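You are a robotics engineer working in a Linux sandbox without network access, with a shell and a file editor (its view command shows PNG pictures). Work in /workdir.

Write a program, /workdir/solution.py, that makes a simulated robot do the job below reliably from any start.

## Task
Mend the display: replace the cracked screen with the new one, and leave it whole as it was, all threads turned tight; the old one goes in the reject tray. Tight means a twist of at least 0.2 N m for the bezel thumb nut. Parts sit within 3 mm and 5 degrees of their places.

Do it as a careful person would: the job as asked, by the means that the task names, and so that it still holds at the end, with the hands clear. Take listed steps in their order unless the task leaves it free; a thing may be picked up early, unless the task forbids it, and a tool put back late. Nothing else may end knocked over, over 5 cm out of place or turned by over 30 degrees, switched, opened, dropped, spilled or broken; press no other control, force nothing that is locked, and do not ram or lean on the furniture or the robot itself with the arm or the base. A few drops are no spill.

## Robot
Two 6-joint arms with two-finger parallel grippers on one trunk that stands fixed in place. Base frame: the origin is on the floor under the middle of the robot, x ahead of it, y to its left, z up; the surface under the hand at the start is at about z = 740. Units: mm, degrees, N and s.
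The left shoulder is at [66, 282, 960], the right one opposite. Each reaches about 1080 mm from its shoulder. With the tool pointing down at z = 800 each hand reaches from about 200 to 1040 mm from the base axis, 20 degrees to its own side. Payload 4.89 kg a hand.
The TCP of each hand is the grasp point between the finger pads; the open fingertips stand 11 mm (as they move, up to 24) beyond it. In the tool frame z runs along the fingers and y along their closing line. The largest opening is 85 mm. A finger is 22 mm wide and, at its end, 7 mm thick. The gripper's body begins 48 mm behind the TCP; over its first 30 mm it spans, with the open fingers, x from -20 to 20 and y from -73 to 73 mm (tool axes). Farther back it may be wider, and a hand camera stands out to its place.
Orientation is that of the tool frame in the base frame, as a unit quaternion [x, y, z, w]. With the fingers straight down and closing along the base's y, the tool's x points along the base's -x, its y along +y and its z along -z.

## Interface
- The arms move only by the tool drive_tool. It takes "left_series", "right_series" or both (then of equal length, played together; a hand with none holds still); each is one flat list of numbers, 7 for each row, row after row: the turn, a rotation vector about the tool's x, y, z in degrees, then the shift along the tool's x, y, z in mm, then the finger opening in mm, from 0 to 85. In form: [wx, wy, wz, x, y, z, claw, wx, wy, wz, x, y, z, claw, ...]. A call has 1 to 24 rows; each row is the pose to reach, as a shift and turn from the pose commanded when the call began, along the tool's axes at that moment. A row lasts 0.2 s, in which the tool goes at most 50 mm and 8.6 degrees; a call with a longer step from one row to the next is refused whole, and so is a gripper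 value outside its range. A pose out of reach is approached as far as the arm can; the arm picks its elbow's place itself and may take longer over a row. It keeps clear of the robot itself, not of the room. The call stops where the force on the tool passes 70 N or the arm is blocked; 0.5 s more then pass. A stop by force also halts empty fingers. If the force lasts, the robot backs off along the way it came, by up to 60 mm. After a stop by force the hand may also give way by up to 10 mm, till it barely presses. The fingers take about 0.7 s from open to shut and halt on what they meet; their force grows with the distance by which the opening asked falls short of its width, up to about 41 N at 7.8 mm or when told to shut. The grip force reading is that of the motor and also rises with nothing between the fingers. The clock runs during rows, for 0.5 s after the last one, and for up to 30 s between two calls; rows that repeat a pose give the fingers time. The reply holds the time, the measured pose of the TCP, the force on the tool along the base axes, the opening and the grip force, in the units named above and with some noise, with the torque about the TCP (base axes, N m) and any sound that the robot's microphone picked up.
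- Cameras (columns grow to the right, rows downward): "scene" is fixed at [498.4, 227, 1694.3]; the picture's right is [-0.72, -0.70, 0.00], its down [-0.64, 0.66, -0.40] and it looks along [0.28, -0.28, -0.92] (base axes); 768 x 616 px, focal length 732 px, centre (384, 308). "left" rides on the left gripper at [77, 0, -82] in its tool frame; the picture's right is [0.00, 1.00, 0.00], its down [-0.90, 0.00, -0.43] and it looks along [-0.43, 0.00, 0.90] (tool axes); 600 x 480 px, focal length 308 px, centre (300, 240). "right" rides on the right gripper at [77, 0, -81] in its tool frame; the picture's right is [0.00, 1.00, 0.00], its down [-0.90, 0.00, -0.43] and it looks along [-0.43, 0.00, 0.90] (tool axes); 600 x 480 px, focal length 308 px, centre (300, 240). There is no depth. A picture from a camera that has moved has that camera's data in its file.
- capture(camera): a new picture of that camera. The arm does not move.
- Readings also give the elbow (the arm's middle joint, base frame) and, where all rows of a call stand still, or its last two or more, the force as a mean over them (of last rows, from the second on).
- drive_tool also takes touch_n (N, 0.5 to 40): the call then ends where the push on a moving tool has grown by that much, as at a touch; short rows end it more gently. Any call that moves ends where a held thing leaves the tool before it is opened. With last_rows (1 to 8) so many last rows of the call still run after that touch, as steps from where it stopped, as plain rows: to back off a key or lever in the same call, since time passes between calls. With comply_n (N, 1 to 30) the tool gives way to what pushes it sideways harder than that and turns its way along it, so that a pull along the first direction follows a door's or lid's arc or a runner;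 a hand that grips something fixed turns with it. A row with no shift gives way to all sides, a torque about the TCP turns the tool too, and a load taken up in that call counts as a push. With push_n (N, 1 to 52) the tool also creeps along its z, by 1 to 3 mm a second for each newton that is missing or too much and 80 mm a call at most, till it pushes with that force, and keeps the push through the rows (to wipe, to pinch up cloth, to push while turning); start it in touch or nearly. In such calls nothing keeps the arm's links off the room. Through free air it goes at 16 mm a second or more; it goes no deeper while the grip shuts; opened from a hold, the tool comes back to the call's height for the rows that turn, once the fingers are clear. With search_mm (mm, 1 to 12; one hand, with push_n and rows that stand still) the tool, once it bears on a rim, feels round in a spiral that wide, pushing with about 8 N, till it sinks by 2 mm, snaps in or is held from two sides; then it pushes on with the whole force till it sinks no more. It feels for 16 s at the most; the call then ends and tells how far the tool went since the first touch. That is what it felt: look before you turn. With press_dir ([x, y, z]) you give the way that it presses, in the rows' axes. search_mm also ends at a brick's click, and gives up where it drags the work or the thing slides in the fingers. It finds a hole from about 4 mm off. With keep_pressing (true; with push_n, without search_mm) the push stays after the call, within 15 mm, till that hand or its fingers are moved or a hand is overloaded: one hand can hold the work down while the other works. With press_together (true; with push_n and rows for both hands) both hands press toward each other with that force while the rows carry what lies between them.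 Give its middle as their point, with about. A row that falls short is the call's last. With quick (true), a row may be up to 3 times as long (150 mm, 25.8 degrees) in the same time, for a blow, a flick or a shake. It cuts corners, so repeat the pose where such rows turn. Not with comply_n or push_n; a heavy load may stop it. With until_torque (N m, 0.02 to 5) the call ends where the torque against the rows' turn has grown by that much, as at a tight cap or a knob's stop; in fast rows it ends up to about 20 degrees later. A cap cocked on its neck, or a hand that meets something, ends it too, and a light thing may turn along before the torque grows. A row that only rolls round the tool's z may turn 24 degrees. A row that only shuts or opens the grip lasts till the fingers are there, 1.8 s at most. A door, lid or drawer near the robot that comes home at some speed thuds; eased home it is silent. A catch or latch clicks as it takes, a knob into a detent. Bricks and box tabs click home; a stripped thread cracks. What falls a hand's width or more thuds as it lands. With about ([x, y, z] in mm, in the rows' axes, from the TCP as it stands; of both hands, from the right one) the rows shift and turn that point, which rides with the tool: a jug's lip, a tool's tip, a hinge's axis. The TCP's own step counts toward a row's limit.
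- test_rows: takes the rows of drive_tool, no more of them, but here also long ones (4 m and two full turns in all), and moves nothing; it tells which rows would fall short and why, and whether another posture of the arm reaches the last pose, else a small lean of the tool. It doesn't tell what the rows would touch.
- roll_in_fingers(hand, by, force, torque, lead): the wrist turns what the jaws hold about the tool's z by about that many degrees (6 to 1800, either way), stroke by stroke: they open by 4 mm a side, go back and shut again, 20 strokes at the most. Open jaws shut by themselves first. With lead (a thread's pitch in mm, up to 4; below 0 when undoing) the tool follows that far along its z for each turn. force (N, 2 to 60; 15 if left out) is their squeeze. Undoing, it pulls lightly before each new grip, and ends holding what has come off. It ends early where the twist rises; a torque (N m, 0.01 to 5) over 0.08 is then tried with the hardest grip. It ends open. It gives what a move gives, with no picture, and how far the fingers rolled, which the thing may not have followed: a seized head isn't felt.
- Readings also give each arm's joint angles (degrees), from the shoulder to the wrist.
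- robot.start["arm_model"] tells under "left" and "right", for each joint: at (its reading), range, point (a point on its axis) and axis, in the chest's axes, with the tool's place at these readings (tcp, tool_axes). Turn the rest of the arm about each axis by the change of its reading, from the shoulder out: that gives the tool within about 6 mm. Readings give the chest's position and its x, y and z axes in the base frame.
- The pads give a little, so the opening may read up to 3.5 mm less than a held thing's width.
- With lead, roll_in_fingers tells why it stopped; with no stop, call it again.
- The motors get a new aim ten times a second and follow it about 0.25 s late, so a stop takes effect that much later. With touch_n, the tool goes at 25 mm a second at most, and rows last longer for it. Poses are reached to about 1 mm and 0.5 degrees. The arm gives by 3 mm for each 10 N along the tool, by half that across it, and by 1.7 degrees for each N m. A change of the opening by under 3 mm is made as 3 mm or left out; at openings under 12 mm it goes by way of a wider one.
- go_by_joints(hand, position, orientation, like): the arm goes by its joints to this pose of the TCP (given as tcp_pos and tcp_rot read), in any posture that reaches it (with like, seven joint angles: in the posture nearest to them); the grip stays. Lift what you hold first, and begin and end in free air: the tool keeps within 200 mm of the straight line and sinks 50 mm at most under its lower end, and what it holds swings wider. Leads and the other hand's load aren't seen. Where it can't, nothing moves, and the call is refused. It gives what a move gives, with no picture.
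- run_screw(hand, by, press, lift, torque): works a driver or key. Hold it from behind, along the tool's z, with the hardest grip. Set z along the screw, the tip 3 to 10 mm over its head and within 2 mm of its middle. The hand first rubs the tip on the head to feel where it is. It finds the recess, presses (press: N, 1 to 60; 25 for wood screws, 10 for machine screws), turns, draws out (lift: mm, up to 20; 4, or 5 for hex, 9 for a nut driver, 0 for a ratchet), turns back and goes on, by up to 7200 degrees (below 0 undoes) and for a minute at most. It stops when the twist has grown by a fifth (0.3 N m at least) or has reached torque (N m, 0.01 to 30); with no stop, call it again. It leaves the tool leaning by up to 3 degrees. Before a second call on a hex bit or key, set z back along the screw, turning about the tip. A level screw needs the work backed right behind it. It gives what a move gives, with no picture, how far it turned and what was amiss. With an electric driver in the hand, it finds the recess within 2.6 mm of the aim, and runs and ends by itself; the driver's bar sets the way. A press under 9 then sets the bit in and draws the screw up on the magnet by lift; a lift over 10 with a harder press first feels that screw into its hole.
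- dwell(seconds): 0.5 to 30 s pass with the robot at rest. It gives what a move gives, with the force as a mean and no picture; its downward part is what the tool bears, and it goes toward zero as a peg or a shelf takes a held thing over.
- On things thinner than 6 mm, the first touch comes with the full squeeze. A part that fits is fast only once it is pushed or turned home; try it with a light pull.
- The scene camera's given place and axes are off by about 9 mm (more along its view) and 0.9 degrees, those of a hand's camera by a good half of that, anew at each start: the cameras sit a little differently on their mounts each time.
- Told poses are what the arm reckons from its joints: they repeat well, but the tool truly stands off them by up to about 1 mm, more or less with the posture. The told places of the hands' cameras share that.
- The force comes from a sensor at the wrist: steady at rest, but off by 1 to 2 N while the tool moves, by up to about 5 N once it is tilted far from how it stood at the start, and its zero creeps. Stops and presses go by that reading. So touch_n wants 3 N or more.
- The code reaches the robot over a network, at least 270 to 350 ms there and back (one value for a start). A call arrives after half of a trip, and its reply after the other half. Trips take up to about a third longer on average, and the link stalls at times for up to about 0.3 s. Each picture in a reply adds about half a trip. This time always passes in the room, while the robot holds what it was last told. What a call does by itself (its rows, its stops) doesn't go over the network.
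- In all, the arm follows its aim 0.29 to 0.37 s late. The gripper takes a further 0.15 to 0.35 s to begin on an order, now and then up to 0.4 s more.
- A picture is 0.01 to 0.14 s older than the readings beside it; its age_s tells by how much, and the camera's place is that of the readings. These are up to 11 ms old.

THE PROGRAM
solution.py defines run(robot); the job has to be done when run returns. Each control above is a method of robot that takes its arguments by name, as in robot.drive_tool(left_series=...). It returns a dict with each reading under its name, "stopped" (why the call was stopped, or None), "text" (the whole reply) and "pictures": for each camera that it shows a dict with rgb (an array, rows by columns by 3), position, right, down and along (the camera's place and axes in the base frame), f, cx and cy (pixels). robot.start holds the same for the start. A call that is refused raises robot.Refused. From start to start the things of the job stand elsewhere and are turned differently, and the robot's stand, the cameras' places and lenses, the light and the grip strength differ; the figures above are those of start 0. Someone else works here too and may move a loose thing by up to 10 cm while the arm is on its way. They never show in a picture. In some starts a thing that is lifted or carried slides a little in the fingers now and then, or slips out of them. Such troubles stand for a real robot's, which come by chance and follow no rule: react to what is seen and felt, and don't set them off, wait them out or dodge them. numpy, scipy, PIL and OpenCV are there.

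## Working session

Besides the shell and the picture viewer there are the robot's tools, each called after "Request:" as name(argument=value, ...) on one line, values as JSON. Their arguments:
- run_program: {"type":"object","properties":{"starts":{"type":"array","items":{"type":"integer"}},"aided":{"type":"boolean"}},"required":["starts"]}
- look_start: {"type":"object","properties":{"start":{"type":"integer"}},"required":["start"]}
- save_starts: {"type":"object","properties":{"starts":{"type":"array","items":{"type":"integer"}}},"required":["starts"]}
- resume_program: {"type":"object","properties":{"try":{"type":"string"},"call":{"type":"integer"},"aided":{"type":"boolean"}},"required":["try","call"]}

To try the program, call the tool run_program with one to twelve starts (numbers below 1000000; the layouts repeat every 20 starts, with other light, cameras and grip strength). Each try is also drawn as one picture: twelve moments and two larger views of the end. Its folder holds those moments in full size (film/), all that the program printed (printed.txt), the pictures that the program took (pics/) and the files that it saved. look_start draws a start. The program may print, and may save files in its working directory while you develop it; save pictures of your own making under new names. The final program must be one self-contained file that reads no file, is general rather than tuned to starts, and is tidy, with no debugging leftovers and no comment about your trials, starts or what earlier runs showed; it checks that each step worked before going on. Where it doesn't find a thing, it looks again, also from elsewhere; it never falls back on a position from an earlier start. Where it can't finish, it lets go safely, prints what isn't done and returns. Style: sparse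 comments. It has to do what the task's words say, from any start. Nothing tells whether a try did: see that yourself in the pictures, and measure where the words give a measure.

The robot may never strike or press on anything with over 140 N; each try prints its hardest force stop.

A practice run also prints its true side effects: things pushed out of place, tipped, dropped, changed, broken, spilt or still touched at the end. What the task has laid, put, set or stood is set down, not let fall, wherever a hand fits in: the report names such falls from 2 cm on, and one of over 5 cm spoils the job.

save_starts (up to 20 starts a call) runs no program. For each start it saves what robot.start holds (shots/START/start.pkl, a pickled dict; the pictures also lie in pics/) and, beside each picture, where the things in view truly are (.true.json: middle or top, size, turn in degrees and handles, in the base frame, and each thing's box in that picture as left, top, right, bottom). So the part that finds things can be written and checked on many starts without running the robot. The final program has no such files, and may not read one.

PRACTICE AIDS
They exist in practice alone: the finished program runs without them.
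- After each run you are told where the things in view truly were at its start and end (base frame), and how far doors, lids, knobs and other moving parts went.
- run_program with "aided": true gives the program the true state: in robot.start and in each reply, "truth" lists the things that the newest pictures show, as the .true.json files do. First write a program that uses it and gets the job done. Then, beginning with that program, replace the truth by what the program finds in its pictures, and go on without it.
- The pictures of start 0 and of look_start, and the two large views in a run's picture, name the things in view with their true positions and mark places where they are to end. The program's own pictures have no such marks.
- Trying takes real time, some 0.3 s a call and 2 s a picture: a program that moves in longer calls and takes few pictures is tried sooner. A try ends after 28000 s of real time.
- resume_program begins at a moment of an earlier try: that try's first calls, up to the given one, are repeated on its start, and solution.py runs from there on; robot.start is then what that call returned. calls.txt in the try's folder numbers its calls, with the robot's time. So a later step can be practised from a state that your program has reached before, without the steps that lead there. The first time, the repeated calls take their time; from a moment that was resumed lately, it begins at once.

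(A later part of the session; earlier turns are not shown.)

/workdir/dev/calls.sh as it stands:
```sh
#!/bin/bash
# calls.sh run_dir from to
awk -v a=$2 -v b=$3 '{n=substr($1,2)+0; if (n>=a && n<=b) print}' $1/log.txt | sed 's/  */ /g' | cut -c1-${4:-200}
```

```bash
cd /workdir; for s in 1 3 5 16; do echo == $s; grep -E "tumbled 3|TURN|RETRY|DROP|STEP" runs/017_start$s/log.txt | awk '{k=$1; if ($0 ~ /tumbled/) { if (k==last) next; last=k }; print}' | sed 's/  */ /g; s/spot tumbled 3//' | cut -c1-200; done
```

```text
== 1
[0 0s] STEP left survey
[20 46s] STEP right survey
[42 92s] STEP right remove_nut
[83 190s] DROP right nut [-11. -84. 74.]
[84 191s] RETRY the right nut slipped out of the fingers
[92 203s]  [771.2 -100.2 751.3] yaw 180.00 tilt 179.06 sup 0.76 lead 229 c [ 771.14 -100. 761.28] TRUE [771.0, -99.0, 760.0] yaw 89.0 tilt 180 z [750.0, 770.0]
[92 203s] TURN right nut [771.2 -100.2 751.3] yaw 180.00 tilt 179.06 sup 0.76 misses 1
[96 227s] RETRY the fingers met something beside the right nut
[104 240s]  [771.7 -100.0 751.5] yaw 180.01 tilt 178.34 sup 0.76 lead 216 c [771.46 -99.89 761.47] TRUE [771.0, -99.0, 760.0] yaw 89.0 tilt 180 z [750.0, 770.0]
[104 240s] TURN right nut [771.7 -100.0 751.5] yaw 180.01 tilt 178.34 sup 0.76 misses 2
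[107 261s] RETRY the fingers met something beside the right nut
[114 270s]  [771.7 -99.6 751.1] yaw 179.99 tilt 178.27 sup 0.74 lead 224 c [771.45 -99.71 761.07] TRUE [771.0, -99.0, 760.0] yaw 89.0 tilt 180 z [750.0, 770.0]
[114 270s] TURN right nut [771.7 -99.6 751.1] yaw 179.99 tilt 178.27 sup 0.74 misses 3
[132 320s]  [732.7 -109.0 751.2] yaw 180.00 tilt 179.51 sup 0.90 lead 314 c [ 732.65 -108.91 761.16] TRUE [733.0, -108.0, 760.0] yaw 89.0 tilt 180 z [750.0, 770.0]
[132 320s] TURN right nut [732.7 -109.0 751.2] yaw 180.00 tilt 179.51 sup 0.90 misses 0
[152 379s]  [736.3 -104.7 763.7] yaw 89.76 tilt 88.85 sup 0.87 lead 306 c [ 736.2 -114.72 763.51] TRUE [736.0, -115.0, 763.0] yaw -1.0 tilt 90 z [748.0, 778.0]
[152 379s] TURN right nut [736.3 -104.7 763.7] yaw 89.76 tilt 88.85 sup 0.87 misses 0
[172 436s]  [733.6 -111.7 771.4] yaw 0.01 tilt 1.97 sup 0.85 lead 228 c [ 733.74 -112.04 761.39] TRUE [734.0, -111.0, 760.0] yaw -74.0 tilt 0 z [750.0, 770.0]
[187 471s] STEP left remove_nut
[228 571s] DROP left nut [-20. 84. 71.]
[229 572s] RETRY the left nut slipped out of the fingers
[238 588s]  [794.7 58.4 806.6] yaw 359.99 tilt 1.76 sup 0.78 lead 181 c [794.46 58.28 796.57] TRUE [795.0, 58.0, 796.0] yaw -4.0 tilt 0 z [786.0, 806.0]
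[246 611s] RETRY the fingers met something beside the left nut
[253 619s]  [795.7 58.2 806.8] yaw 0.00 tilt 1.23 sup 0.77 lead 179 c [795.53 58.3 796.77] TRUE [796.0, 58.0, 796.0] yaw -5.0 tilt 0 z [786.0, 806.0]
[263 648s] DROP left nut [-51. 84. 64.]
[264 650s] RETRY the left nut slipped out of the fingers
[272 661s]  [743.2 53.5 768.8] yaw 210.05 tilt 52.03 sup 0.79 lead 259 c [750.69 55.92 762.63] TRUE [751.0, 55.0, 761.0] yaw -58.0 tilt 51 z [742.0, 781.0]
[272 661s] TURN left nut [743.2 53.5 768.8] yaw 210.05 tilt 52.03 sup 0.79 misses 1
[293 716s]  [734.9 53.3 767.4] yaw 300.64 tilt 56.02 sup 0.72 lead 188 c [734.24 61.6 761.84] TRUE [734.0, 61.0, 761.0] yaw 13.0 tilt 54 z [743.0, 780.0]
[293 716s] TURN left nut [734.9 53.3 767.4] yaw 300.64 tilt 56.02 sup 0.72 misses 0
[313 772s]  [733.0 57.6 770.5] yaw 360.00 tilt 0.66 sup 0.79 lead 193 c [732.95 57.53 760.51] TRUE [733.0, 57.0, 760.0] yaw 15.0 tilt 0 z [750.0, 770.0]
== 3
[0 0s] STEP left survey
[20 43s] STEP right survey
[42 95s] STEP right remove_nut
[83 196s] DROP right nut [-30. -84. 68.]
[84 198s] RETRY the right nut slipped out of the fingers
[92 210s]  [649.0 -8.2 750.7] yaw 180.00 tilt 179.03 sup 0.83 lead 266 c [649.03 -8.06 760.68] TRUE [649.0, -8.0, 760.0] yaw 156.0 tilt 180 z [750.0, 770.0]
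[92 210s] TURN right nut [649.0 -8.2 750.7] yaw 180.00 tilt 179.03 sup 0.83 misses 1
[112 275s]  [631.5 -4.8 764.5] yaw 90.31 tilt 88.52 sup 0.79 lead 264 c [631.56 -14.8 764.25] TRUE [631.0, -15.0, 763.0] yaw -179.0 tilt 90 z [747.0, 779.0]
[112 275s] TURN right nut [631.5 -4.8 764.5] yaw 90.31 tilt 88.52 sup 0.79 misses 0
[132 338s]  [633.5 -9.6 771.1] yaw 360.00 tilt 1.47 sup 0.82 lead 207 c [633.71 -9.56 761.11] TRUE [633.0, -10.0, 760.0] yaw -164.0 tilt 0 z [750.0, 770.0]
[147 374s] STEP left remove_nut
[188 479s] DROP left nut [-46. 84. 64.]
[189 481s] RETRY the left nut slipped out of the fingers
[197 494s]  [666.2 159.3 770.3] yaw 0.00 tilt 1.30 sup 0.89 lead 249 c [666.18 159.53 760.28] TRUE [666.0, 159.0, 760.0] yaw -81.0 tilt 0 z [750.0, 770.0]
[199 510s] RETRY the fingers met something beside the left nut
[206 520s]  [666.2 159.4 770.3] yaw 0.00 tilt 1.96 sup 0.91 lead 246 c [666.21 159.79 760.35] TRUE [666.0, 159.0, 760.0] yaw -81.0 tilt 0 z [750.0, 770.0]
[218 556s]  [666.6 161.0 770.2] yaw 0.00 tilt 1.32 sup 0.87 lead 237 c [666.59 161.27 760.21] TRUE [667.0, 161.0, 760.0] yaw -81.0 tilt 0 z [750.0, 770.0]
[226 582s] RETRY the fingers met something beside the left nut
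[233 593s]  [666.7 161.2 770.4] yaw 0.01 tilt 1.97 sup 0.86 lead 227 c [666.58 161.51 760.4 ] TRUE [667.0, 161.0, 760.0] yaw -81.0 tilt 0 z [750.0, 770.0]
[245 630s]  [666.6 161.0 770.5] yaw 360.00 tilt 1.66 sup 0.88 lead 227 c [666.65 161.27 760.53] TRUE [666.0, 160.0, 760.0] yaw -81.0 tilt 0 z [750.0, 770.0]
[247 646s] RETRY the fingers met something beside the left nut
[254 655s]  [666.5 161.0 770.5] yaw 360.00 tilt 1.67 sup 0.88 lead 232 c [666.48 161.28 760.47] TRUE [666.0, 160.0, 760.0] yaw -81.0 tilt 0 z [750.0, 770.0]
[259 680s] RETRY the left arm was stopped: it fell short
[266 690s]  [666.4 160.3 770.3] yaw 0.00 tilt 1.56 sup 0.88 lead 236 c [666.4 160.55 760.3 ] TRUE [666.0, 160.0, 760.0] yaw -81.0 tilt 0 z [750.0, 770.0]
[268 709s] RETRY the fingers met something beside the left nut
[275 721s]  [666.4 160.1 770.1] yaw 359.99 tilt 1.55 sup 0.88 lead 233 c [666.46 160.39 760.1 ] TRUE [666.0, 160.0, 760.0] yaw -81.0 tilt 0 z [750.0, 770.0]
[287 759s]  [667.8 166.4 770.3] yaw 0.00 tilt 1.66 sup 0.88 lead 236 c [667.74 166.67 760.28] TRUE [668.0, 166.0, 760.0] yaw -81.0 tilt 0 z [750.0, 770.0]
[289 774s] RETRY the fingers met something beside the left nut
[296 783s]  [667.9 166.2 770.5] yaw 0.01 tilt 1.75 sup 0.87 lead 232 c [667.83 166.44 760.47] TRUE [668.0, 166.0, 760.0] yaw -81.0 tilt 0 z [750.0, 770.0]
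[308 819s]  [667.9 167.3 770.3] yaw 0.01 tilt 1.50 sup 0.89 lead 239 c [667.71 167.5 760.32] TRUE [668.0, 167.0, 760.0] yaw -82.0 tilt 0 z [750.0, 770.0]
[310 833s] RETRY the fingers met something beside the left nut
[317 842s]  [667.9 167.4 770.0] yaw 0.00 tilt 2.14 sup 0.87 lead 229 c [667.9 167.78 760.05] TRUE [668.0, 167.0, 760.0] yaw -82.0 tilt 0 z [750.0, 770.0]
[329 878s]  [667.1 142.8 765.8] yaw 270.07 tilt 57.71 sup 0.83 lead 270 c [667.25 151.28 760.5 ] TRUE [667.0, 151.0, 761.0] yaw -68.0 tilt 54 z [743.0, 780.0]
[332 897s] RETRY the fingers met something beside the left nut
[339 908s]  [667.2 142.8 767.0] yaw 270.07 tilt 55.00 sup 0.83 lead 291 c [667.36 150.96 761.26] TRUE [667.0, 151.0, 761.0] yaw -68.0 tilt 54 z [743.0, 780.0]
[339 908s] TURN left nut [667.2 142.8 767.0] yaw 270.07 tilt 55.00 sup 0.83 misses 8
[357 957s]  [633.7 148.3 762.9] yaw 269.93 tilt 87.89 sup 0.87 lead 305 c [633.68 158.26 762.52] TRUE [634.0, 158.0, 763.0] yaw 0.0 tilt 90 z [747.0, 778.0]
[357 957s] TURN left nut [633.7 148.3 762.9] yaw 269.93 tilt 87.89 sup 0.87 misses 0
[377 1016s]  [633.4 161.6 770.3] yaw 360.00 tilt 0.84 sup 0.90 lead 240 c [633.51 161.67 760.34] TRUE [633.0, 161.0, 760.0] yaw -74.0 tilt 0 z [750.0, 770.0]
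[391 1055s]  [633.1 182.3 766.9] yaw 89.89 tilt 55.36 sup 0.85 lead 272 c [633.4 174.08 761.25] TRUE [633.0, 174.0, 761.0] yaw -63.0 tilt 54 z [743.0, 780.0]
[405 1090s] DROP left nut [-79. 100. 55.]
[406 1091s] RETRY the left nut slipped out of the fingers
== 5
[0 0s] STEP left survey
[21 46s] STEP right survey
[42 95s] STEP right remove_nut
[83 196s] DROP right nut [-23. -83. 69.]
[84 198s] RETRY the right nut slipped out of the fingers
[92 210s]  [738.4 -8.8 808.3] yaw 360.00 tilt 1.13 sup 0.84 lead 208 c [738.59 -8.75 798.31] TRUE [739.0, -9.0, 798.0] yaw 23.0 tilt 1 z [788.0, 809.0]
[95 229s] RETRY the fingers met something beside the right nut
[102 239s]  [738.4 -8.7 808.4] yaw 360.00 tilt 2.71 sup 0.83 lead 211 c [738.38 -9.21 798.44] TRUE [739.0, -9.0, 798.0] yaw 23.0 tilt 1 z [788.0, 809.0]
[112 273s] DROP right nut [-79. -84. 55.]
[113 275s] RETRY the right nut slipped out of the fingers
[121 287s]  [684.7 -9.4 770.3] yaw 359.99 tilt 1.54 sup 0.93 lead 264 c [684.9 -9.16 760.26] TRUE [685.0, -9.0, 760.0] yaw 104.0 tilt 0 z [750.0, 770.0]
[136 326s] STEP left remove_nut
[177 429s] DROP left nut [-32. 84. 67.]
[178 431s] RETRY the left nut slipped out of the fingers
[186 445s]  [713.7 156.8 763.8] yaw 162.64 tilt 89.80 sup 0.59 lead 130 c [723.63 156. 763.75] TRUE [724.0, 157.0, 763.0] yaw -91.0 tilt 90 z [745.0, 781.0]
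[194 470s]  [682.8 -10.4 771.1] yaw 359.99 tilt 1.89 sup 0.90 lead 271 c [682.93 -10.15 761.13] TRUE [684.0, -9.0, 760.0] yaw 106.0 tilt 0 z [750.0, 770.0]
[202 496s]  [713.5 156.2 763.7] yaw 358.88 tilt 90.36 sup 0.62 lead 164 c [723.47 155.85 763.72] TRUE [724.0, 157.0, 763.0] yaw -91.0 tilt 90 z [745.0, 781.0]
[210 522s]  [713.5 156.0 764.4] yaw 359.28 tilt 90.82 sup 0.64 lead 142 c [723.5 155.73 764.56] TRUE [724.0, 157.0, 763.0] yaw -91.0 tilt 90 z [745.0, 781.0]
[220 554s]  [682.5 -10.1 771.6] yaw 360.00 tilt 1.63 sup 0.86 lead 262 c [682.82 -10.05 761.64] TRUE [684.0, -9.0, 760.0] yaw 106.0 tilt 0 z [750.0, 770.0]
[232 597s]  [782.2 213.2 802.0] yaw 0.94 tilt 14.91 sup 0.39 lead -38 c [783.71 211.18 792.31] TRUE [724.0, 157.0, 763.0] yaw -91.0 tilt 90 z [745.0, 781.0]
[240 621s]  [735.2 20.2 773.2] yaw 0.13 tilt 96.26 sup 0.41 lead -18 c [745.11 20.2 774.33] TRUE [684.0, -9.0, 760.0] yaw 106.0 tilt 0 z [750.0, 770.0]
[240 621s] RETRY the left nut is not to be seen
[246 636s]  [713.7 156.7 764.7] yaw 358.83 tilt 93.93 sup 0.64 lead 139 c [723.69 156.33 765.39] TRUE [724.0, 157.0, 763.0] yaw -91.0 tilt 90 z [745.0, 781.0]
[256 670s]  [713.7 156.0 763.4] yaw 359.25 tilt 91.39 sup 0.68 lead 150 c [723.69 155.69 763.64] TRUE [724.0, 157.0, 763.0] yaw -91.0 tilt 90 z [745.0, 781.0]
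[264 696s]  [713.9 155.9 763.4] yaw 359.15 tilt 91.48 sup 0.66 lead 148 c [723.86 155.65 763.66] TRUE [724.0, 157.0, 763.0] yaw -91.0 tilt 90 z [745.0, 781.0]
[272 723s]  [682.7 -10.4 770.9] yaw 360.00 tilt 3.91 sup 0.92 lead 253 c [683.35 -10.44 760.94] TRUE [684.0, -9.0, 760.0] yaw 106.0 tilt 0 z [750.0, 770.0]
[286 777s]  [738.2 285.3 770.0] yaw 270.08 tilt 64.43 sup 0.33 lead -34 c [738.21 294.36 765.65] TRUE [724.0, 157.0, 763.0] yaw -91.0 tilt 90 z [745.0, 781.0]
[294 801s]  [752.8 -19.0 793.6] yaw 269.88 tilt 37.34 sup 0.40 lead -40 c [752.97 -12.99 785.69] TRUE [684.0, -9.0, 760.0] yaw 106.0 tilt 0 z [750.0, 770.0]
[294 801s] RETRY the left nut is not to be seen
[300 816s]  [713.7 157.0 764.8] yaw 342.97 tilt 93.14 sup 0.58 lead 103 c [723.7 156.27 765.31] TRUE [724.0, 157.0, 763.0] yaw -91.0 tilt 90 z [745.0, 781.0]
[308 841s]  [682.4 -10.5 771.2] yaw 0.00 tilt 1.94 sup 0.89 lead 279 c [682.41 -10.15 761.24] TRUE [684.0, -9.0, 760.0] yaw 106.0 tilt 0 z [750.0, 770.0]
[316 867s]  [713.6 156.7 764.2] yaw 358.43 tilt 93.40 sup 0.65 lead 148 c [723.55 156.12 764.76] TRUE [724.0, 157.0, 763.0] yaw -91.0 tilt 90 z [745.0, 781.0]
[324 892s]  [713.8 156.0 763.4] yaw 359.26 tilt 90.91 sup 0.69 lead 166 c [723.84 155.69 763.56] TRUE [724.0, 157.0, 763.0] yaw -91.0 tilt 90 z [745.0, 781.0]
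[324 892s] TURN left nut [713.7 156.0 763.7] yaw 359.17 tilt 90.83 sup 0.70 misses 1
[343 945s]  [685.5 151.9 764.9] yaw 270.35 tilt 88.49 sup 0.82 lead 272 c [685.4 161.85 764.67] TRUE [686.0, 163.0, 763.0] yaw 0.0 tilt 90 z [746.0, 780.0]
[343 945s] TURN left nut [685.5 151.9 764.9] yaw 270.35 tilt 88.49 sup 0.82 misses 0
[363 1002s]  [682.9 159.2 771.5] yaw 0.01 tilt 1.51 sup 0.86 lead 235 c [682.79 159.43 761.51] TRUE [683.0, 160.0, 760.0] yaw 16.0 tilt 0 z [750.0, 770.0]
== 16
[0 0s] STEP left survey
[20 44s] STEP right survey
[41 89s] STEP right remove_nut
[82 188s] DROP right nut [-39. -83. 65.]
[83 190s] RETRY the right nut slipped out of the fingers
[91 201s]  [695.1 -72.0 767.8] yaw 179.94 tilt 51.43 sup 0.87 lead 307 c [702.64 -73.9 761.59] TRUE [703.0, -74.0, 761.0] yaw -47.0 tilt 51 z [742.0, 781.0]
[91 201s] TURN right nut [695.1 -72.0 767.8] yaw 179.94 tilt 51.43 sup 0.87 misses 1
[110 257s]  [683.1 -54.2 768.6] yaw 90.00 tilt 52.03 sup 0.89 lead 315 c [683.12 -62.05 762.43] TRUE [683.0, -62.0, 761.0] yaw -123.0 tilt 51 z [742.0, 781.0]
[110 257s] TURN right nut [683.1 -54.2 768.6] yaw 90.00 tilt 52.03 sup 0.89 misses 0
[130 317s]  [683.8 -57.4 771.3] yaw 359.99 tilt 1.81 sup 0.89 lead 244 c [683.56 -57.64 761.27] TRUE [684.0, -57.0, 760.0] yaw -105.0 tilt 0 z [750.0, 770.0]
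[145 352s] STEP left remove_nut
[186 455s] DROP left nut [-28. 84. 69.]
[187 457s] RETRY the left nut slipped out of the fingers
[196 472s]  [702.3 109.5 751.8] yaw 179.99 tilt 178.91 sup 0.91 lead 324 c [702.18 109.41 761.8 ] TRUE [702.0, 109.0, 760.0] yaw -152.0 tilt 180 z [750.0, 770.0]
[196 472s] TURN left nut [702.3 109.5 751.8] yaw 179.99 tilt 178.91 sup 0.91 misses 1
[216 530s]  [684.4 104.0 764.8] yaw 269.44 tilt 88.33 sup 0.76 lead 240 c [684.62 114.02 764.46] TRUE [684.0, 114.0, 763.0] yaw 179.0 tilt 90 z [745.0, 781.0]
[216 530s] TURN left nut [684.4 104.0 764.8] yaw 269.44 tilt 88.33 sup 0.76 misses 0
[236 588s]  [683.2 110.9 771.4] yaw 0.05 tilt 3.64 sup 0.84 lead 225 c [683.55 110.37 761.44] TRUE [683.0, 111.0, 760.0] yaw 143.0 tilt 0 z [750.0, 770.0]
```

```bash
cd /workdir; dev/calls.sh runs/017_start3 197 260 170 | grep -v tumbled; grep -E "tumbled 3|TURN|RETRY|DROP|STEP" runs/017_start11/log.txt | awk '{k=$1; if ($0 ~ /tumbled/) { if (k==last) next; last=k }; print}' | sed 's/  */ /g; s/spot tumbled 3//' | cut -c1-200 | tail -32
```

```text
[197 494s] level nut [666.2 159.2 769.3] yaw 360.00 tilt 0.00 sup 0.96
[198 508s] l 4 claw 40 tcp [665.6 159.2 835.6] err [-0.55 0. 0.32] h 89.7 tilt 0.1 F [ 0.26 0.47 -0.29] M [-0.01 0.14 0.02] open 40.0 
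[199 510s] l 7 {'touch_n': 5} claw 40 tcp [666. 159.5 807.5] err [-0.13 0.3 -0. ] h 89.7 tilt 0.3 F [-0.6 0.1 2.8] M [-0.03 0.01 0. ] open 40.0 stopped in row 7 (left han
[199 510s] RETRY the fingers met something beside the left nut
[200 512s] l 3 claw 40 tcp [665.8 159.4 834.7] err [-0.33 0.2 -0.58] h 89.7 tilt 0.1 F [-0.56 0.21 -0.44] M [-0.03 -0.06 -0.01] open 40.0 
[201 514s] l 4 claw 85 tcp [666.1 109.2 834.5] err [-0.05 0. -0.78] h 89.7 tilt 0.3 F [ 0.76 -0.12 0.53] M [0.02 0.16 0. ] open 85.1 
[203 517s] l 5 claw 85 tcp [611.1 159. 834.9] err [-0.05 -0.2 -0.38] h 89.7 tilt 0.3 F [ 0.19 0.61 -0.24] M [0.03 0.08 0.01] open 85.1 
[205 520s] l 6 claw 85 tcp [720.7 159.6 834.9] err [-0.45 0.4 -0.38] h 90.2 tilt 0.4 F [0.4 0.47 0.05] M [-0.07 0. 0. ] open 85.1 
[206 520s] level nut [666.3 159.5 769.3] yaw 359.99 tilt 0.00 sup 0.97
[206 520s] DRAG left nut [666.3 159.5 769.3] yaw 359.99 tilt 0.00 sup 0.97
[207 534s] l 14 claw 4 tcp [666.2 159.4 835.4] err [-0.13 -0.05 0.12] h 179.8 tilt 0.1 F [ 0.44 0.24 -0.49] M [0.03 0.14 0. ] open 3.2 
[208 535s] l 3 claw 4 tcp [666.2 159.4 835.3] err [-0.13 -0.05 -0.01] h 179.8 tilt 0.1 F [ 0.54 0.21 -0.51] M [-0.03 0.09 0. ] open 3.2 
[209 539s] l 16 {'touch_n': 3.5} claw 4 tcp [666. 159.2 793.4] err [-0.33 -0.25 0. ] h 179.8 tilt 0.2 F [ 0. -0.1 -0.1] M [0.02 0. 0.01] open 0.0 stopped in row 16 (left 
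[210 543s] l 12 {'push_n': 4.0} claw 4 tcp [666.3 187.3 790.5] err [-0.04 -0.15 -2.9 ] h 179.7 tilt 0.2 F [-0.4 -0.4 0.1] M [ 0.1 -0.02 0. ] open 3.8 
[211 545s] l 5 claw 4 tcp [666.1 187.4 815.6] err [-0.24 -0.05 1.3 ] h 179.7 tilt 0.2 F [ 0.68 -0.03 -0.25] M [ 0.03 0.14 -0.01] open 3.8 
[212 546s] l 3 claw 4 tcp [666. 187.3 836.2] err [-0.29 -0.14 0.92] h 179.8 tilt 0.2 F [ 0.17 0.35 -0.26] M [-0.05 0.06 -0.01] open 3.8 
[213 550s] l 14 claw 85 tcp [666.6 109.5 835.5] err [0.27 0.05 0.22] h 90.0 tilt 0.2 F [ 0.25 0.19 -0.07] M [-0.02 0.03 0.01] open 85.1 
[215 553s] l 5 claw 85 tcp [611.1 159.4 835.7] err [-0.23 -0.05 0.42] h 90.1 tilt 0.2 F [ 0.05 0.03 -0.26] M [0.13 0.05 0. ] open 85.1 
[217 556s] l 6 claw 85 tcp [721.1 159.6 835.6] err [-0.23 0.15 0.32] h 90.0 tilt 0.2 F [ 0.11 -0.25 0.08] M [ 0.02 -0.1 0.01] open 85.1 
[218 556s] level nut [666.5 160.9 769.3] yaw 359.99 tilt 0.00 sup 0.94
[219 568s] l 14 claw 40 tcp [666.2 160.5 835.8] err [-0.3 -0.39 0.52] h 179.8 tilt 0.2 F [0.64 0.2 0.32] M [-0.05 0.14 0.01] open 40.3 
[220 571s] l 7 {'touch_n': 5} claw 40 tcp [666.6 161.4 800.8] err [ 0.1 0.51 -0.02] h 180.3 tilt 0.2 F [ 0.2 -1.1 0.1] M [0.16 0.03 0.02] open 40.3 
[221 574s] l 8 {'touch_n': 5} claw 40 tcp [666.9 161.1 779.3] err [0.4 0.21 0.48] h 180.3 tilt 0.1 F [-0.3 0.1 -0.3] M [ 0. -0.04 0.02] open 40.3 
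[222 575s] l 3 claw 32 tcp [666.9 161.2 779.7] err [0.4 0.31 0.88] h 180.3 tilt 0.0 F [-0.15 0.22 0.75] M [0.14 0.02 0.02] open 32.3 
[223 577s] l 3 claw 32 tcp [666.8 161.2 779.7] err [0.3 0.31 1.5 ] h 180.3 tilt 0.0 F [-0.19 -0.03 2.06] M [0.2 0. 0.02] open 32.3 
[224 579s] l 3 claw 32 tcp [666.8 161.2 779.7] err [0.3 0.31 1.5 ] h 180.3 tilt 0.0 F [-0.16 -0.03 2.08] M [ 0.16 -0.06 0.03] open 32.3 
[225 580s] l 3 claw 32 tcp [666.8 161.1 779.7] err [0.3 0.21 2.12] h 180.4 tilt 0.2 F [-0.87 -0.13 4.16] M [0.17 0.04 0.02] open 32.3 
[226 582s] l 3 claw 32 tcp [666.8 161.1 779.7] err [0.3 0.21 2.12] h 180.4 tilt 0.2 F [-0.89 -0.06 4.16] M [0.19 0. 0.04] open 32.3 
[226 582s] RETRY the fingers met something beside the left nut
[227 584s] l 4 claw 32 tcp [666.3 161.2 835.9] err [-0.2 0.31 0.62] h 180.3 tilt 0.1 F [ 0.24 -0.39 -0.09] M [ 0.1 0.05 -0.01] open 32.3 
[228 588s] l 14 claw 85 tcp [666.8 110.7 835.2] err [ 0.3 -0.19 -0.08] h 90.4 tilt 0.3 F [ 0.72 0.61 -0.5 ] M [-0.03 0.18 0. ] open 85.1 
[230 590s] l 5 claw 85 tcp [611.4 160.7 835.5] err [-0.1 -0.19 0.22] h 89.9 tilt 0.2 F [ 0.95 0.3 -0.45] M [0.02 0.2 0. ] open 85.1 
[232 593s] l 6 claw 85 tcp [721. 161. 835.3] err [-0.5 0.11 0.02] h 89.9 tilt 0.0 F [ 0.53 -0.33 -0.16] M [0.05 0.05 0. ] open 85.1 
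[233 593s] level nut [666.8 161.0 769.3] yaw 360.00 tilt 0.00 sup 0.96
[233 593s] DRAG left nut [666.8 161.0 769.3] yaw 360.00 tilt 0.00 sup 0.96
[234 608s] l 14 claw 4 tcp [666.9 160.8 835.5] err [ 0.14 -0.22 0.22] h 180.0 tilt 0.2 F [ 0.73 -0.26 -0.19] M [0.08 0.1 0. ] open 3.8 
[235 609s] l 3 claw 4 tcp [666.9 160.8 835.4] err [ 0.14 -0.22 0.07] h 180.0 tilt 0.2 F [ 0.68 -0.29 -0.19] M [0.08 0.06 0. ] open 3.8 
[236 613s] l 16 {'touch_n': 3.5} claw 4 tcp [666.7 160.7 793.6] err [-0.06 -0.32 0. ] h 180.0 tilt 0.1 F [ 0. 0.3 -0.6] M [-0.03 0. 0.01] open 0.0 stopped in row 16 (left
[237 617s] l 12 {'push_n': 4.0} claw 4 tcp [666.6 189.2 789.9] err [-0.16 0.18 -3.7 ] h 179.9 tilt 0.2 F [ 0.1 0.1 -0.6] M [0.01 0.02 0. ] open 3.8 
[238 619s] l 5 claw 4 tcp [666.3 189. 815. ] err [-0.46 -0.02 1.3 ] h 179.9 tilt 0.2 F [ 1. 0.33 -0.08] M [-0.01 0.19 -0.03] open 3.8 
[239 620s] l 3 claw 4 tcp [667. 189. 836.8] err [ 0.33 -0.01 1.52] h 179.9 tilt 0.2 F [ 0.17 -0.28 -0.44] M [ 0.06 0.06 -0.01] open 3.8 
[240 624s] l 14 claw 85 tcp [667.3 111.5 836. ] err [0.54 0.48 0.72] h 90.2 tilt 0.3 F [ 0.4 0.14 -0.12] M [-0.02 0.08 0. ] open 85.1 
[242 627s] l 5 claw 85 tcp [611.9 160.9 836.4] err [ 0.14 -0.12 1.12] h 90.2 tilt 0.3 F [-0.08 0.63 -0.1 ] M [-0.04 0.08 0. ] open 85.1 
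[244 630s] l 6 claw 85 tcp [722.2 160.8 835.9] err [ 0.44 -0.22 0.62] h 90.2 tilt 0.2 F [ 1.57 -0.16 -0.18] M [-0.03 0.19 0. ] open 85.1 
[245 630s] level nut [666.6 161.0 769.3] yaw 360.00 tilt 0.00 sup 0.96
[246 643s] l 8 claw 40 tcp [666.9 161.1 836. ] err [0.33 0.13 0.72] h 135.0 tilt 0.1 F [ 0.54 -0.13 -0.48] M [ 0.08 0.04 -0.01] open 39.7 
[247 646s] l 7 {'touch_n': 5} claw 40 tcp [667. 161. 806.2] err [ 0.42 0.03 -0. ] h 135.0 tilt 0.1 F [-0.2 -0.1 0.5] M [ 0.05 -0.05 0.02] open 40.0 stopped in row 7 (left
[247 646s] RETRY the fingers met something beside the left nut
[248 647s] l 3 claw 40 tcp [666.7 161.2 835.3] err [0.12 0.23 0.02] h 135.0 tilt 0.1 F [ 0.37 -0.6 -0.51] M [ 0.11 0.11 -0.01] open 39.7 
[249 650s] l 8 claw 85 tcp [666.3 111.4 834.9] err [-0.27 0.43 -0.38] h 90.2 tilt 0.2 F [ 0.34 0.3 -0.55] M [-0.08 0.06 0.01] open 85.1 
[251 653s] l 5 claw 85 tcp [611.4 160.5 835.5] err [-0.17 -0.47 0.22] h 90.3 tilt 0.0 F [ 0.25 0.14 -0.6 ] M [0.03 0.07 0. ] open 85.1 
[253 655s] l 6 claw 85 tcp [721.7 160.7 834.7] err [ 0.13 -0.27 -0.58] h 90.3 tilt 0.1 F [ 0.69 -0.6 -0.18] M [0.11 0.03 0.01] open 85.1 
[254 655s] level nut [666.4 161.1 769.3] yaw 360.00 tilt 0.00 sup 0.86
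[254 655s] DRAG left nut [666.4 161.1 769.3] yaw 360.00 tilt 0.00 sup 0.86
[255 670s] l 14 claw 4 tcp [666.5 160.7 835.4] err [ 0.07 -0.38 0.12] h 179.9 tilt 0.1 F [ 0.57 0.04 -0.41] M [0.02 0.05 0. ] open 3.5 
[256 672s] l 3 claw 4 tcp [666.5 160.7 835.3] err [ 0.07 -0.38 -0.01] h 179.9 tilt 0.1 F [ 0.54 0.06 -0.55] M [0.04 0.05 0. ] open 3.5 
[257 676s] l 16 {'touch_n': 3.5} claw 4 tcp [666.7 160.3 793.7] err [ 0.27 -0.78 0. ] h 179.9 tilt 0.1 F [ 0.8 -0.5 0.6] M [0.08 0.1 0. ] open 0.0 stopped in row 16 (left
[258 678s] l 12 {'push_n': 4.0} claw 4 tcp [666.1 155.7 793.8] err [-0.33 0. 0.1 ] h 179.9 tilt 0.3 F [ 1. -0.5 1.5] M [ 0.1 0.14 -0.01] open 3.8 stopped in row 5 (left h
[259 680s] l 5 claw 4 tcp [666.1 155.8 818.2] err [0. 0. 0.] h 180.0 tilt 0.4 F [ 0.92 0.02 -0.66] M [ 0.02 0.17 -0.01] open 3.8 it fell short
[259 680s] RETRY the left arm was stopped: it fell short
[260 681s] l 3 claw 4 tcp [666. 155.8 835.6] err [-0.1 0. 0.32] h 179.9 tilt 0.5 F [ 0.09 0.03 -0.66] M [ 0.03 0. -0.02] open 3.8 
[131 310s]  [682.4 -11.0 770.9] yaw 0.01 tilt 1.98 sup 0.88 lead 237 c [682.49 -11.36 760.89] TRUE [683.0, -12.0, 760.0] yaw -75.0 tilt 0 z [750.0, 770.0]
[146 346s] STEP left remove_nut
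[187 443s] DROP left nut [-6. 85. 75.]
[188 444s] RETRY the left nut slipped out of the fingers
[197 460s]  [727.7 173.5 747.8] yaw 0.05 tilt 97.11 sup 0.46 lead 8 c [737.61 173.55 749.08] TRUE [741.0, 267.0, 763.0] yaw 94.0 tilt 90 z [747.0, 780.0]
[205 482s]  [730.9 267.3 764.2] yaw 2.17 tilt 90.42 sup 0.86 lead 291 c [740.83 268.04 764.26] TRUE [741.0, 267.0, 763.0] yaw 94.0 tilt 90 z [747.0, 780.0]
[205 482s] TURN left nut [730.9 267.3 764.2] yaw 2.17 tilt 90.42 sup 0.86 misses 1
[213 507s] RETRY the fingers met something beside the left nut
[220 517s]  [730.8 267.1 763.6] yaw 182.21 tilt 89.80 sup 0.80 lead 277 c [740.75 267.84 763.53] TRUE [741.0, 267.0, 763.0] yaw 94.0 tilt 90 z [747.0, 780.0]
[220 517s] TURN left nut [730.8 267.1 763.6] yaw 182.21 tilt 89.80 sup 0.80 misses 2
[228 539s] RETRY the fingers met something beside the left nut
[235 547s]  [730.7 267.3 764.2] yaw 182.13 tilt 89.91 sup 0.84 lead 303 c [740.65 268.09 764.14] TRUE [741.0, 267.0, 763.0] yaw 94.0 tilt 90 z [747.0, 780.0]
[235 547s] TURN left nut [730.7 267.3 764.2] yaw 182.13 tilt 89.91 sup 0.84 misses 3
[243 570s] RETRY the fingers met something beside the left nut
[250 580s]  [730.9 267.1 763.7] yaw 2.17 tilt 90.05 sup 0.84 lead 297 c [740.85 267.88 763.72] TRUE [741.0, 267.0, 763.0] yaw 94.0 tilt 90 z [747.0, 780.0]
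[250 580s] TURN left nut [730.9 267.1 763.7] yaw 2.17 tilt 90.05 sup 0.84 misses 4
[256 600s] RETRY the fingers met something beside the left nut
[263 610s]  [730.8 267.3 763.6] yaw 182.05 tilt 89.91 sup 0.78 lead 275 c [740.78 267.97 763.56] TRUE [741.0, 267.0, 763.0] yaw 94.0 tilt 90 z [747.0, 780.0]
[263 610s] TURN left nut [730.8 267.3 763.6] yaw 182.05 tilt 89.91 sup 0.78 misses 5
[267 628s] RETRY the fingers met something beside the left nut
[274 638s]  [730.8 267.3 764.3] yaw 182.06 tilt 89.91 sup 0.82 lead 289 c [740.77 268.02 764.27] TRUE [741.0, 267.0, 763.0] yaw 94.0 tilt 90 z [747.0, 780.0]
[274 638s] TURN left nut [730.8 267.3 764.3] yaw 182.06 tilt 89.91 sup 0.82 misses 6
[282 662s] RETRY the fingers met something beside the left nut
[289 670s]  [730.9 267.2 764.1] yaw 2.26 tilt 90.16 sup 0.80 lead 287 c [740.82 267.98 764.14] TRUE [741.0, 267.0, 763.0] yaw 94.0 tilt 90 z [747.0, 780.0]
[289 670s] TURN left nut [730.9 267.2 764.1] yaw 2.26 tilt 90.16 sup 0.80 misses 7
[297 694s] RETRY the fingers met something beside the left nut
[304 704s]  [730.8 267.1 763.8] yaw 2.22 tilt 90.13 sup 0.81 lead 281 c [740.8 267.88 763.86] TRUE [741.0, 267.0, 763.0] yaw 94.0 tilt 90 z [747.0, 780.0]
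[304 704s] TURN left nut [730.8 267.1 763.8] yaw 2.22 tilt 90.13 sup 0.81 misses 8
[310 725s] RETRY the fingers met something beside the left nut
[317 734s]  [730.7 268.1 763.8] yaw 182.00 tilt 89.71 sup 0.84 lead 297 c [740.65 268.77 763.78] TRUE [741.0, 268.0, 763.0] yaw 94.0 tilt 90 z [747.0, 778.0]
[317 734s] TURN left nut [730.7 268.1 763.8] yaw 182.00 tilt 89.71 sup 0.84 misses 9
[323 756s] RETRY the fingers met something beside the left nut
```

```bash
cd /workdir; ls runs/017_start8/fit_* | sed -n 14,32p; ls runs/017_start11/fit_* | tail -3; ls runs/017_start3/fit_020*;  ls runs/017_start5/fit_018*; cat dev/mont.py
```

```text
runs/017_start8/fit_0036_014.jpg
runs/017_start8/fit_0045_015.jpg
runs/017_start8/fit_0081_016.jpg
runs/017_start8/fit_0091_017.jpg
runs/017_start8/fit_0093_018.jpg
runs/017_start8/fit_0099_019.jpg
runs/017_start8/fit_0101_020.jpg
runs/017_start8/fit_0103_021.jpg
runs/017_start8/fit_0109_022.jpg
runs/017_start8/fit_0111_023.jpg
runs/017_start8/fit_0113_024.jpg
runs/017_start8/fit_0115_025.jpg
runs/017_start8/fit_0121_026.jpg
runs/017_start8/fit_0123_027.jpg
runs/017_start8/fit_0125_028.jpg
runs/017_start8/fit_0131_029.jpg
runs/017_start8/fit_0133_030.jpg
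runs/017_start8/fit_0139_031.jpg
runs/017_start8/fit_0141_032.jpg
runs/017_start11/fit_0289_032.jpg
runs/017_start11/fit_0304_033.jpg
runs/017_start11/fit_0317_034.jpg
runs/017_start3/fit_0206_025.jpg
runs/017_start5/fit_0186_025.jpg
runs/017_start5/fit_0188_026.jpg
import sys
from PIL import Image
out=sys.argv[1]; cols=int(sys.argv[2]); sc=float(sys.argv[3]); fs=sys.argv[4:]
ims=[Image.open(f).convert('RGB') for f in fs]
w,h=int(max(i.width for i in ims)*sc),int(max(i.height for i in ims)*sc)
W=Image.new('RGB',(cols*w,((len(ims)+cols-1)//cols)*h))
for k,i in enumerate(ims): W.paste(i.resize((int(i.width*sc),int(i.height*sc)),Image.LANCZOS),((k%cols)*w,(k//cols)*h))
W.save(out)
```

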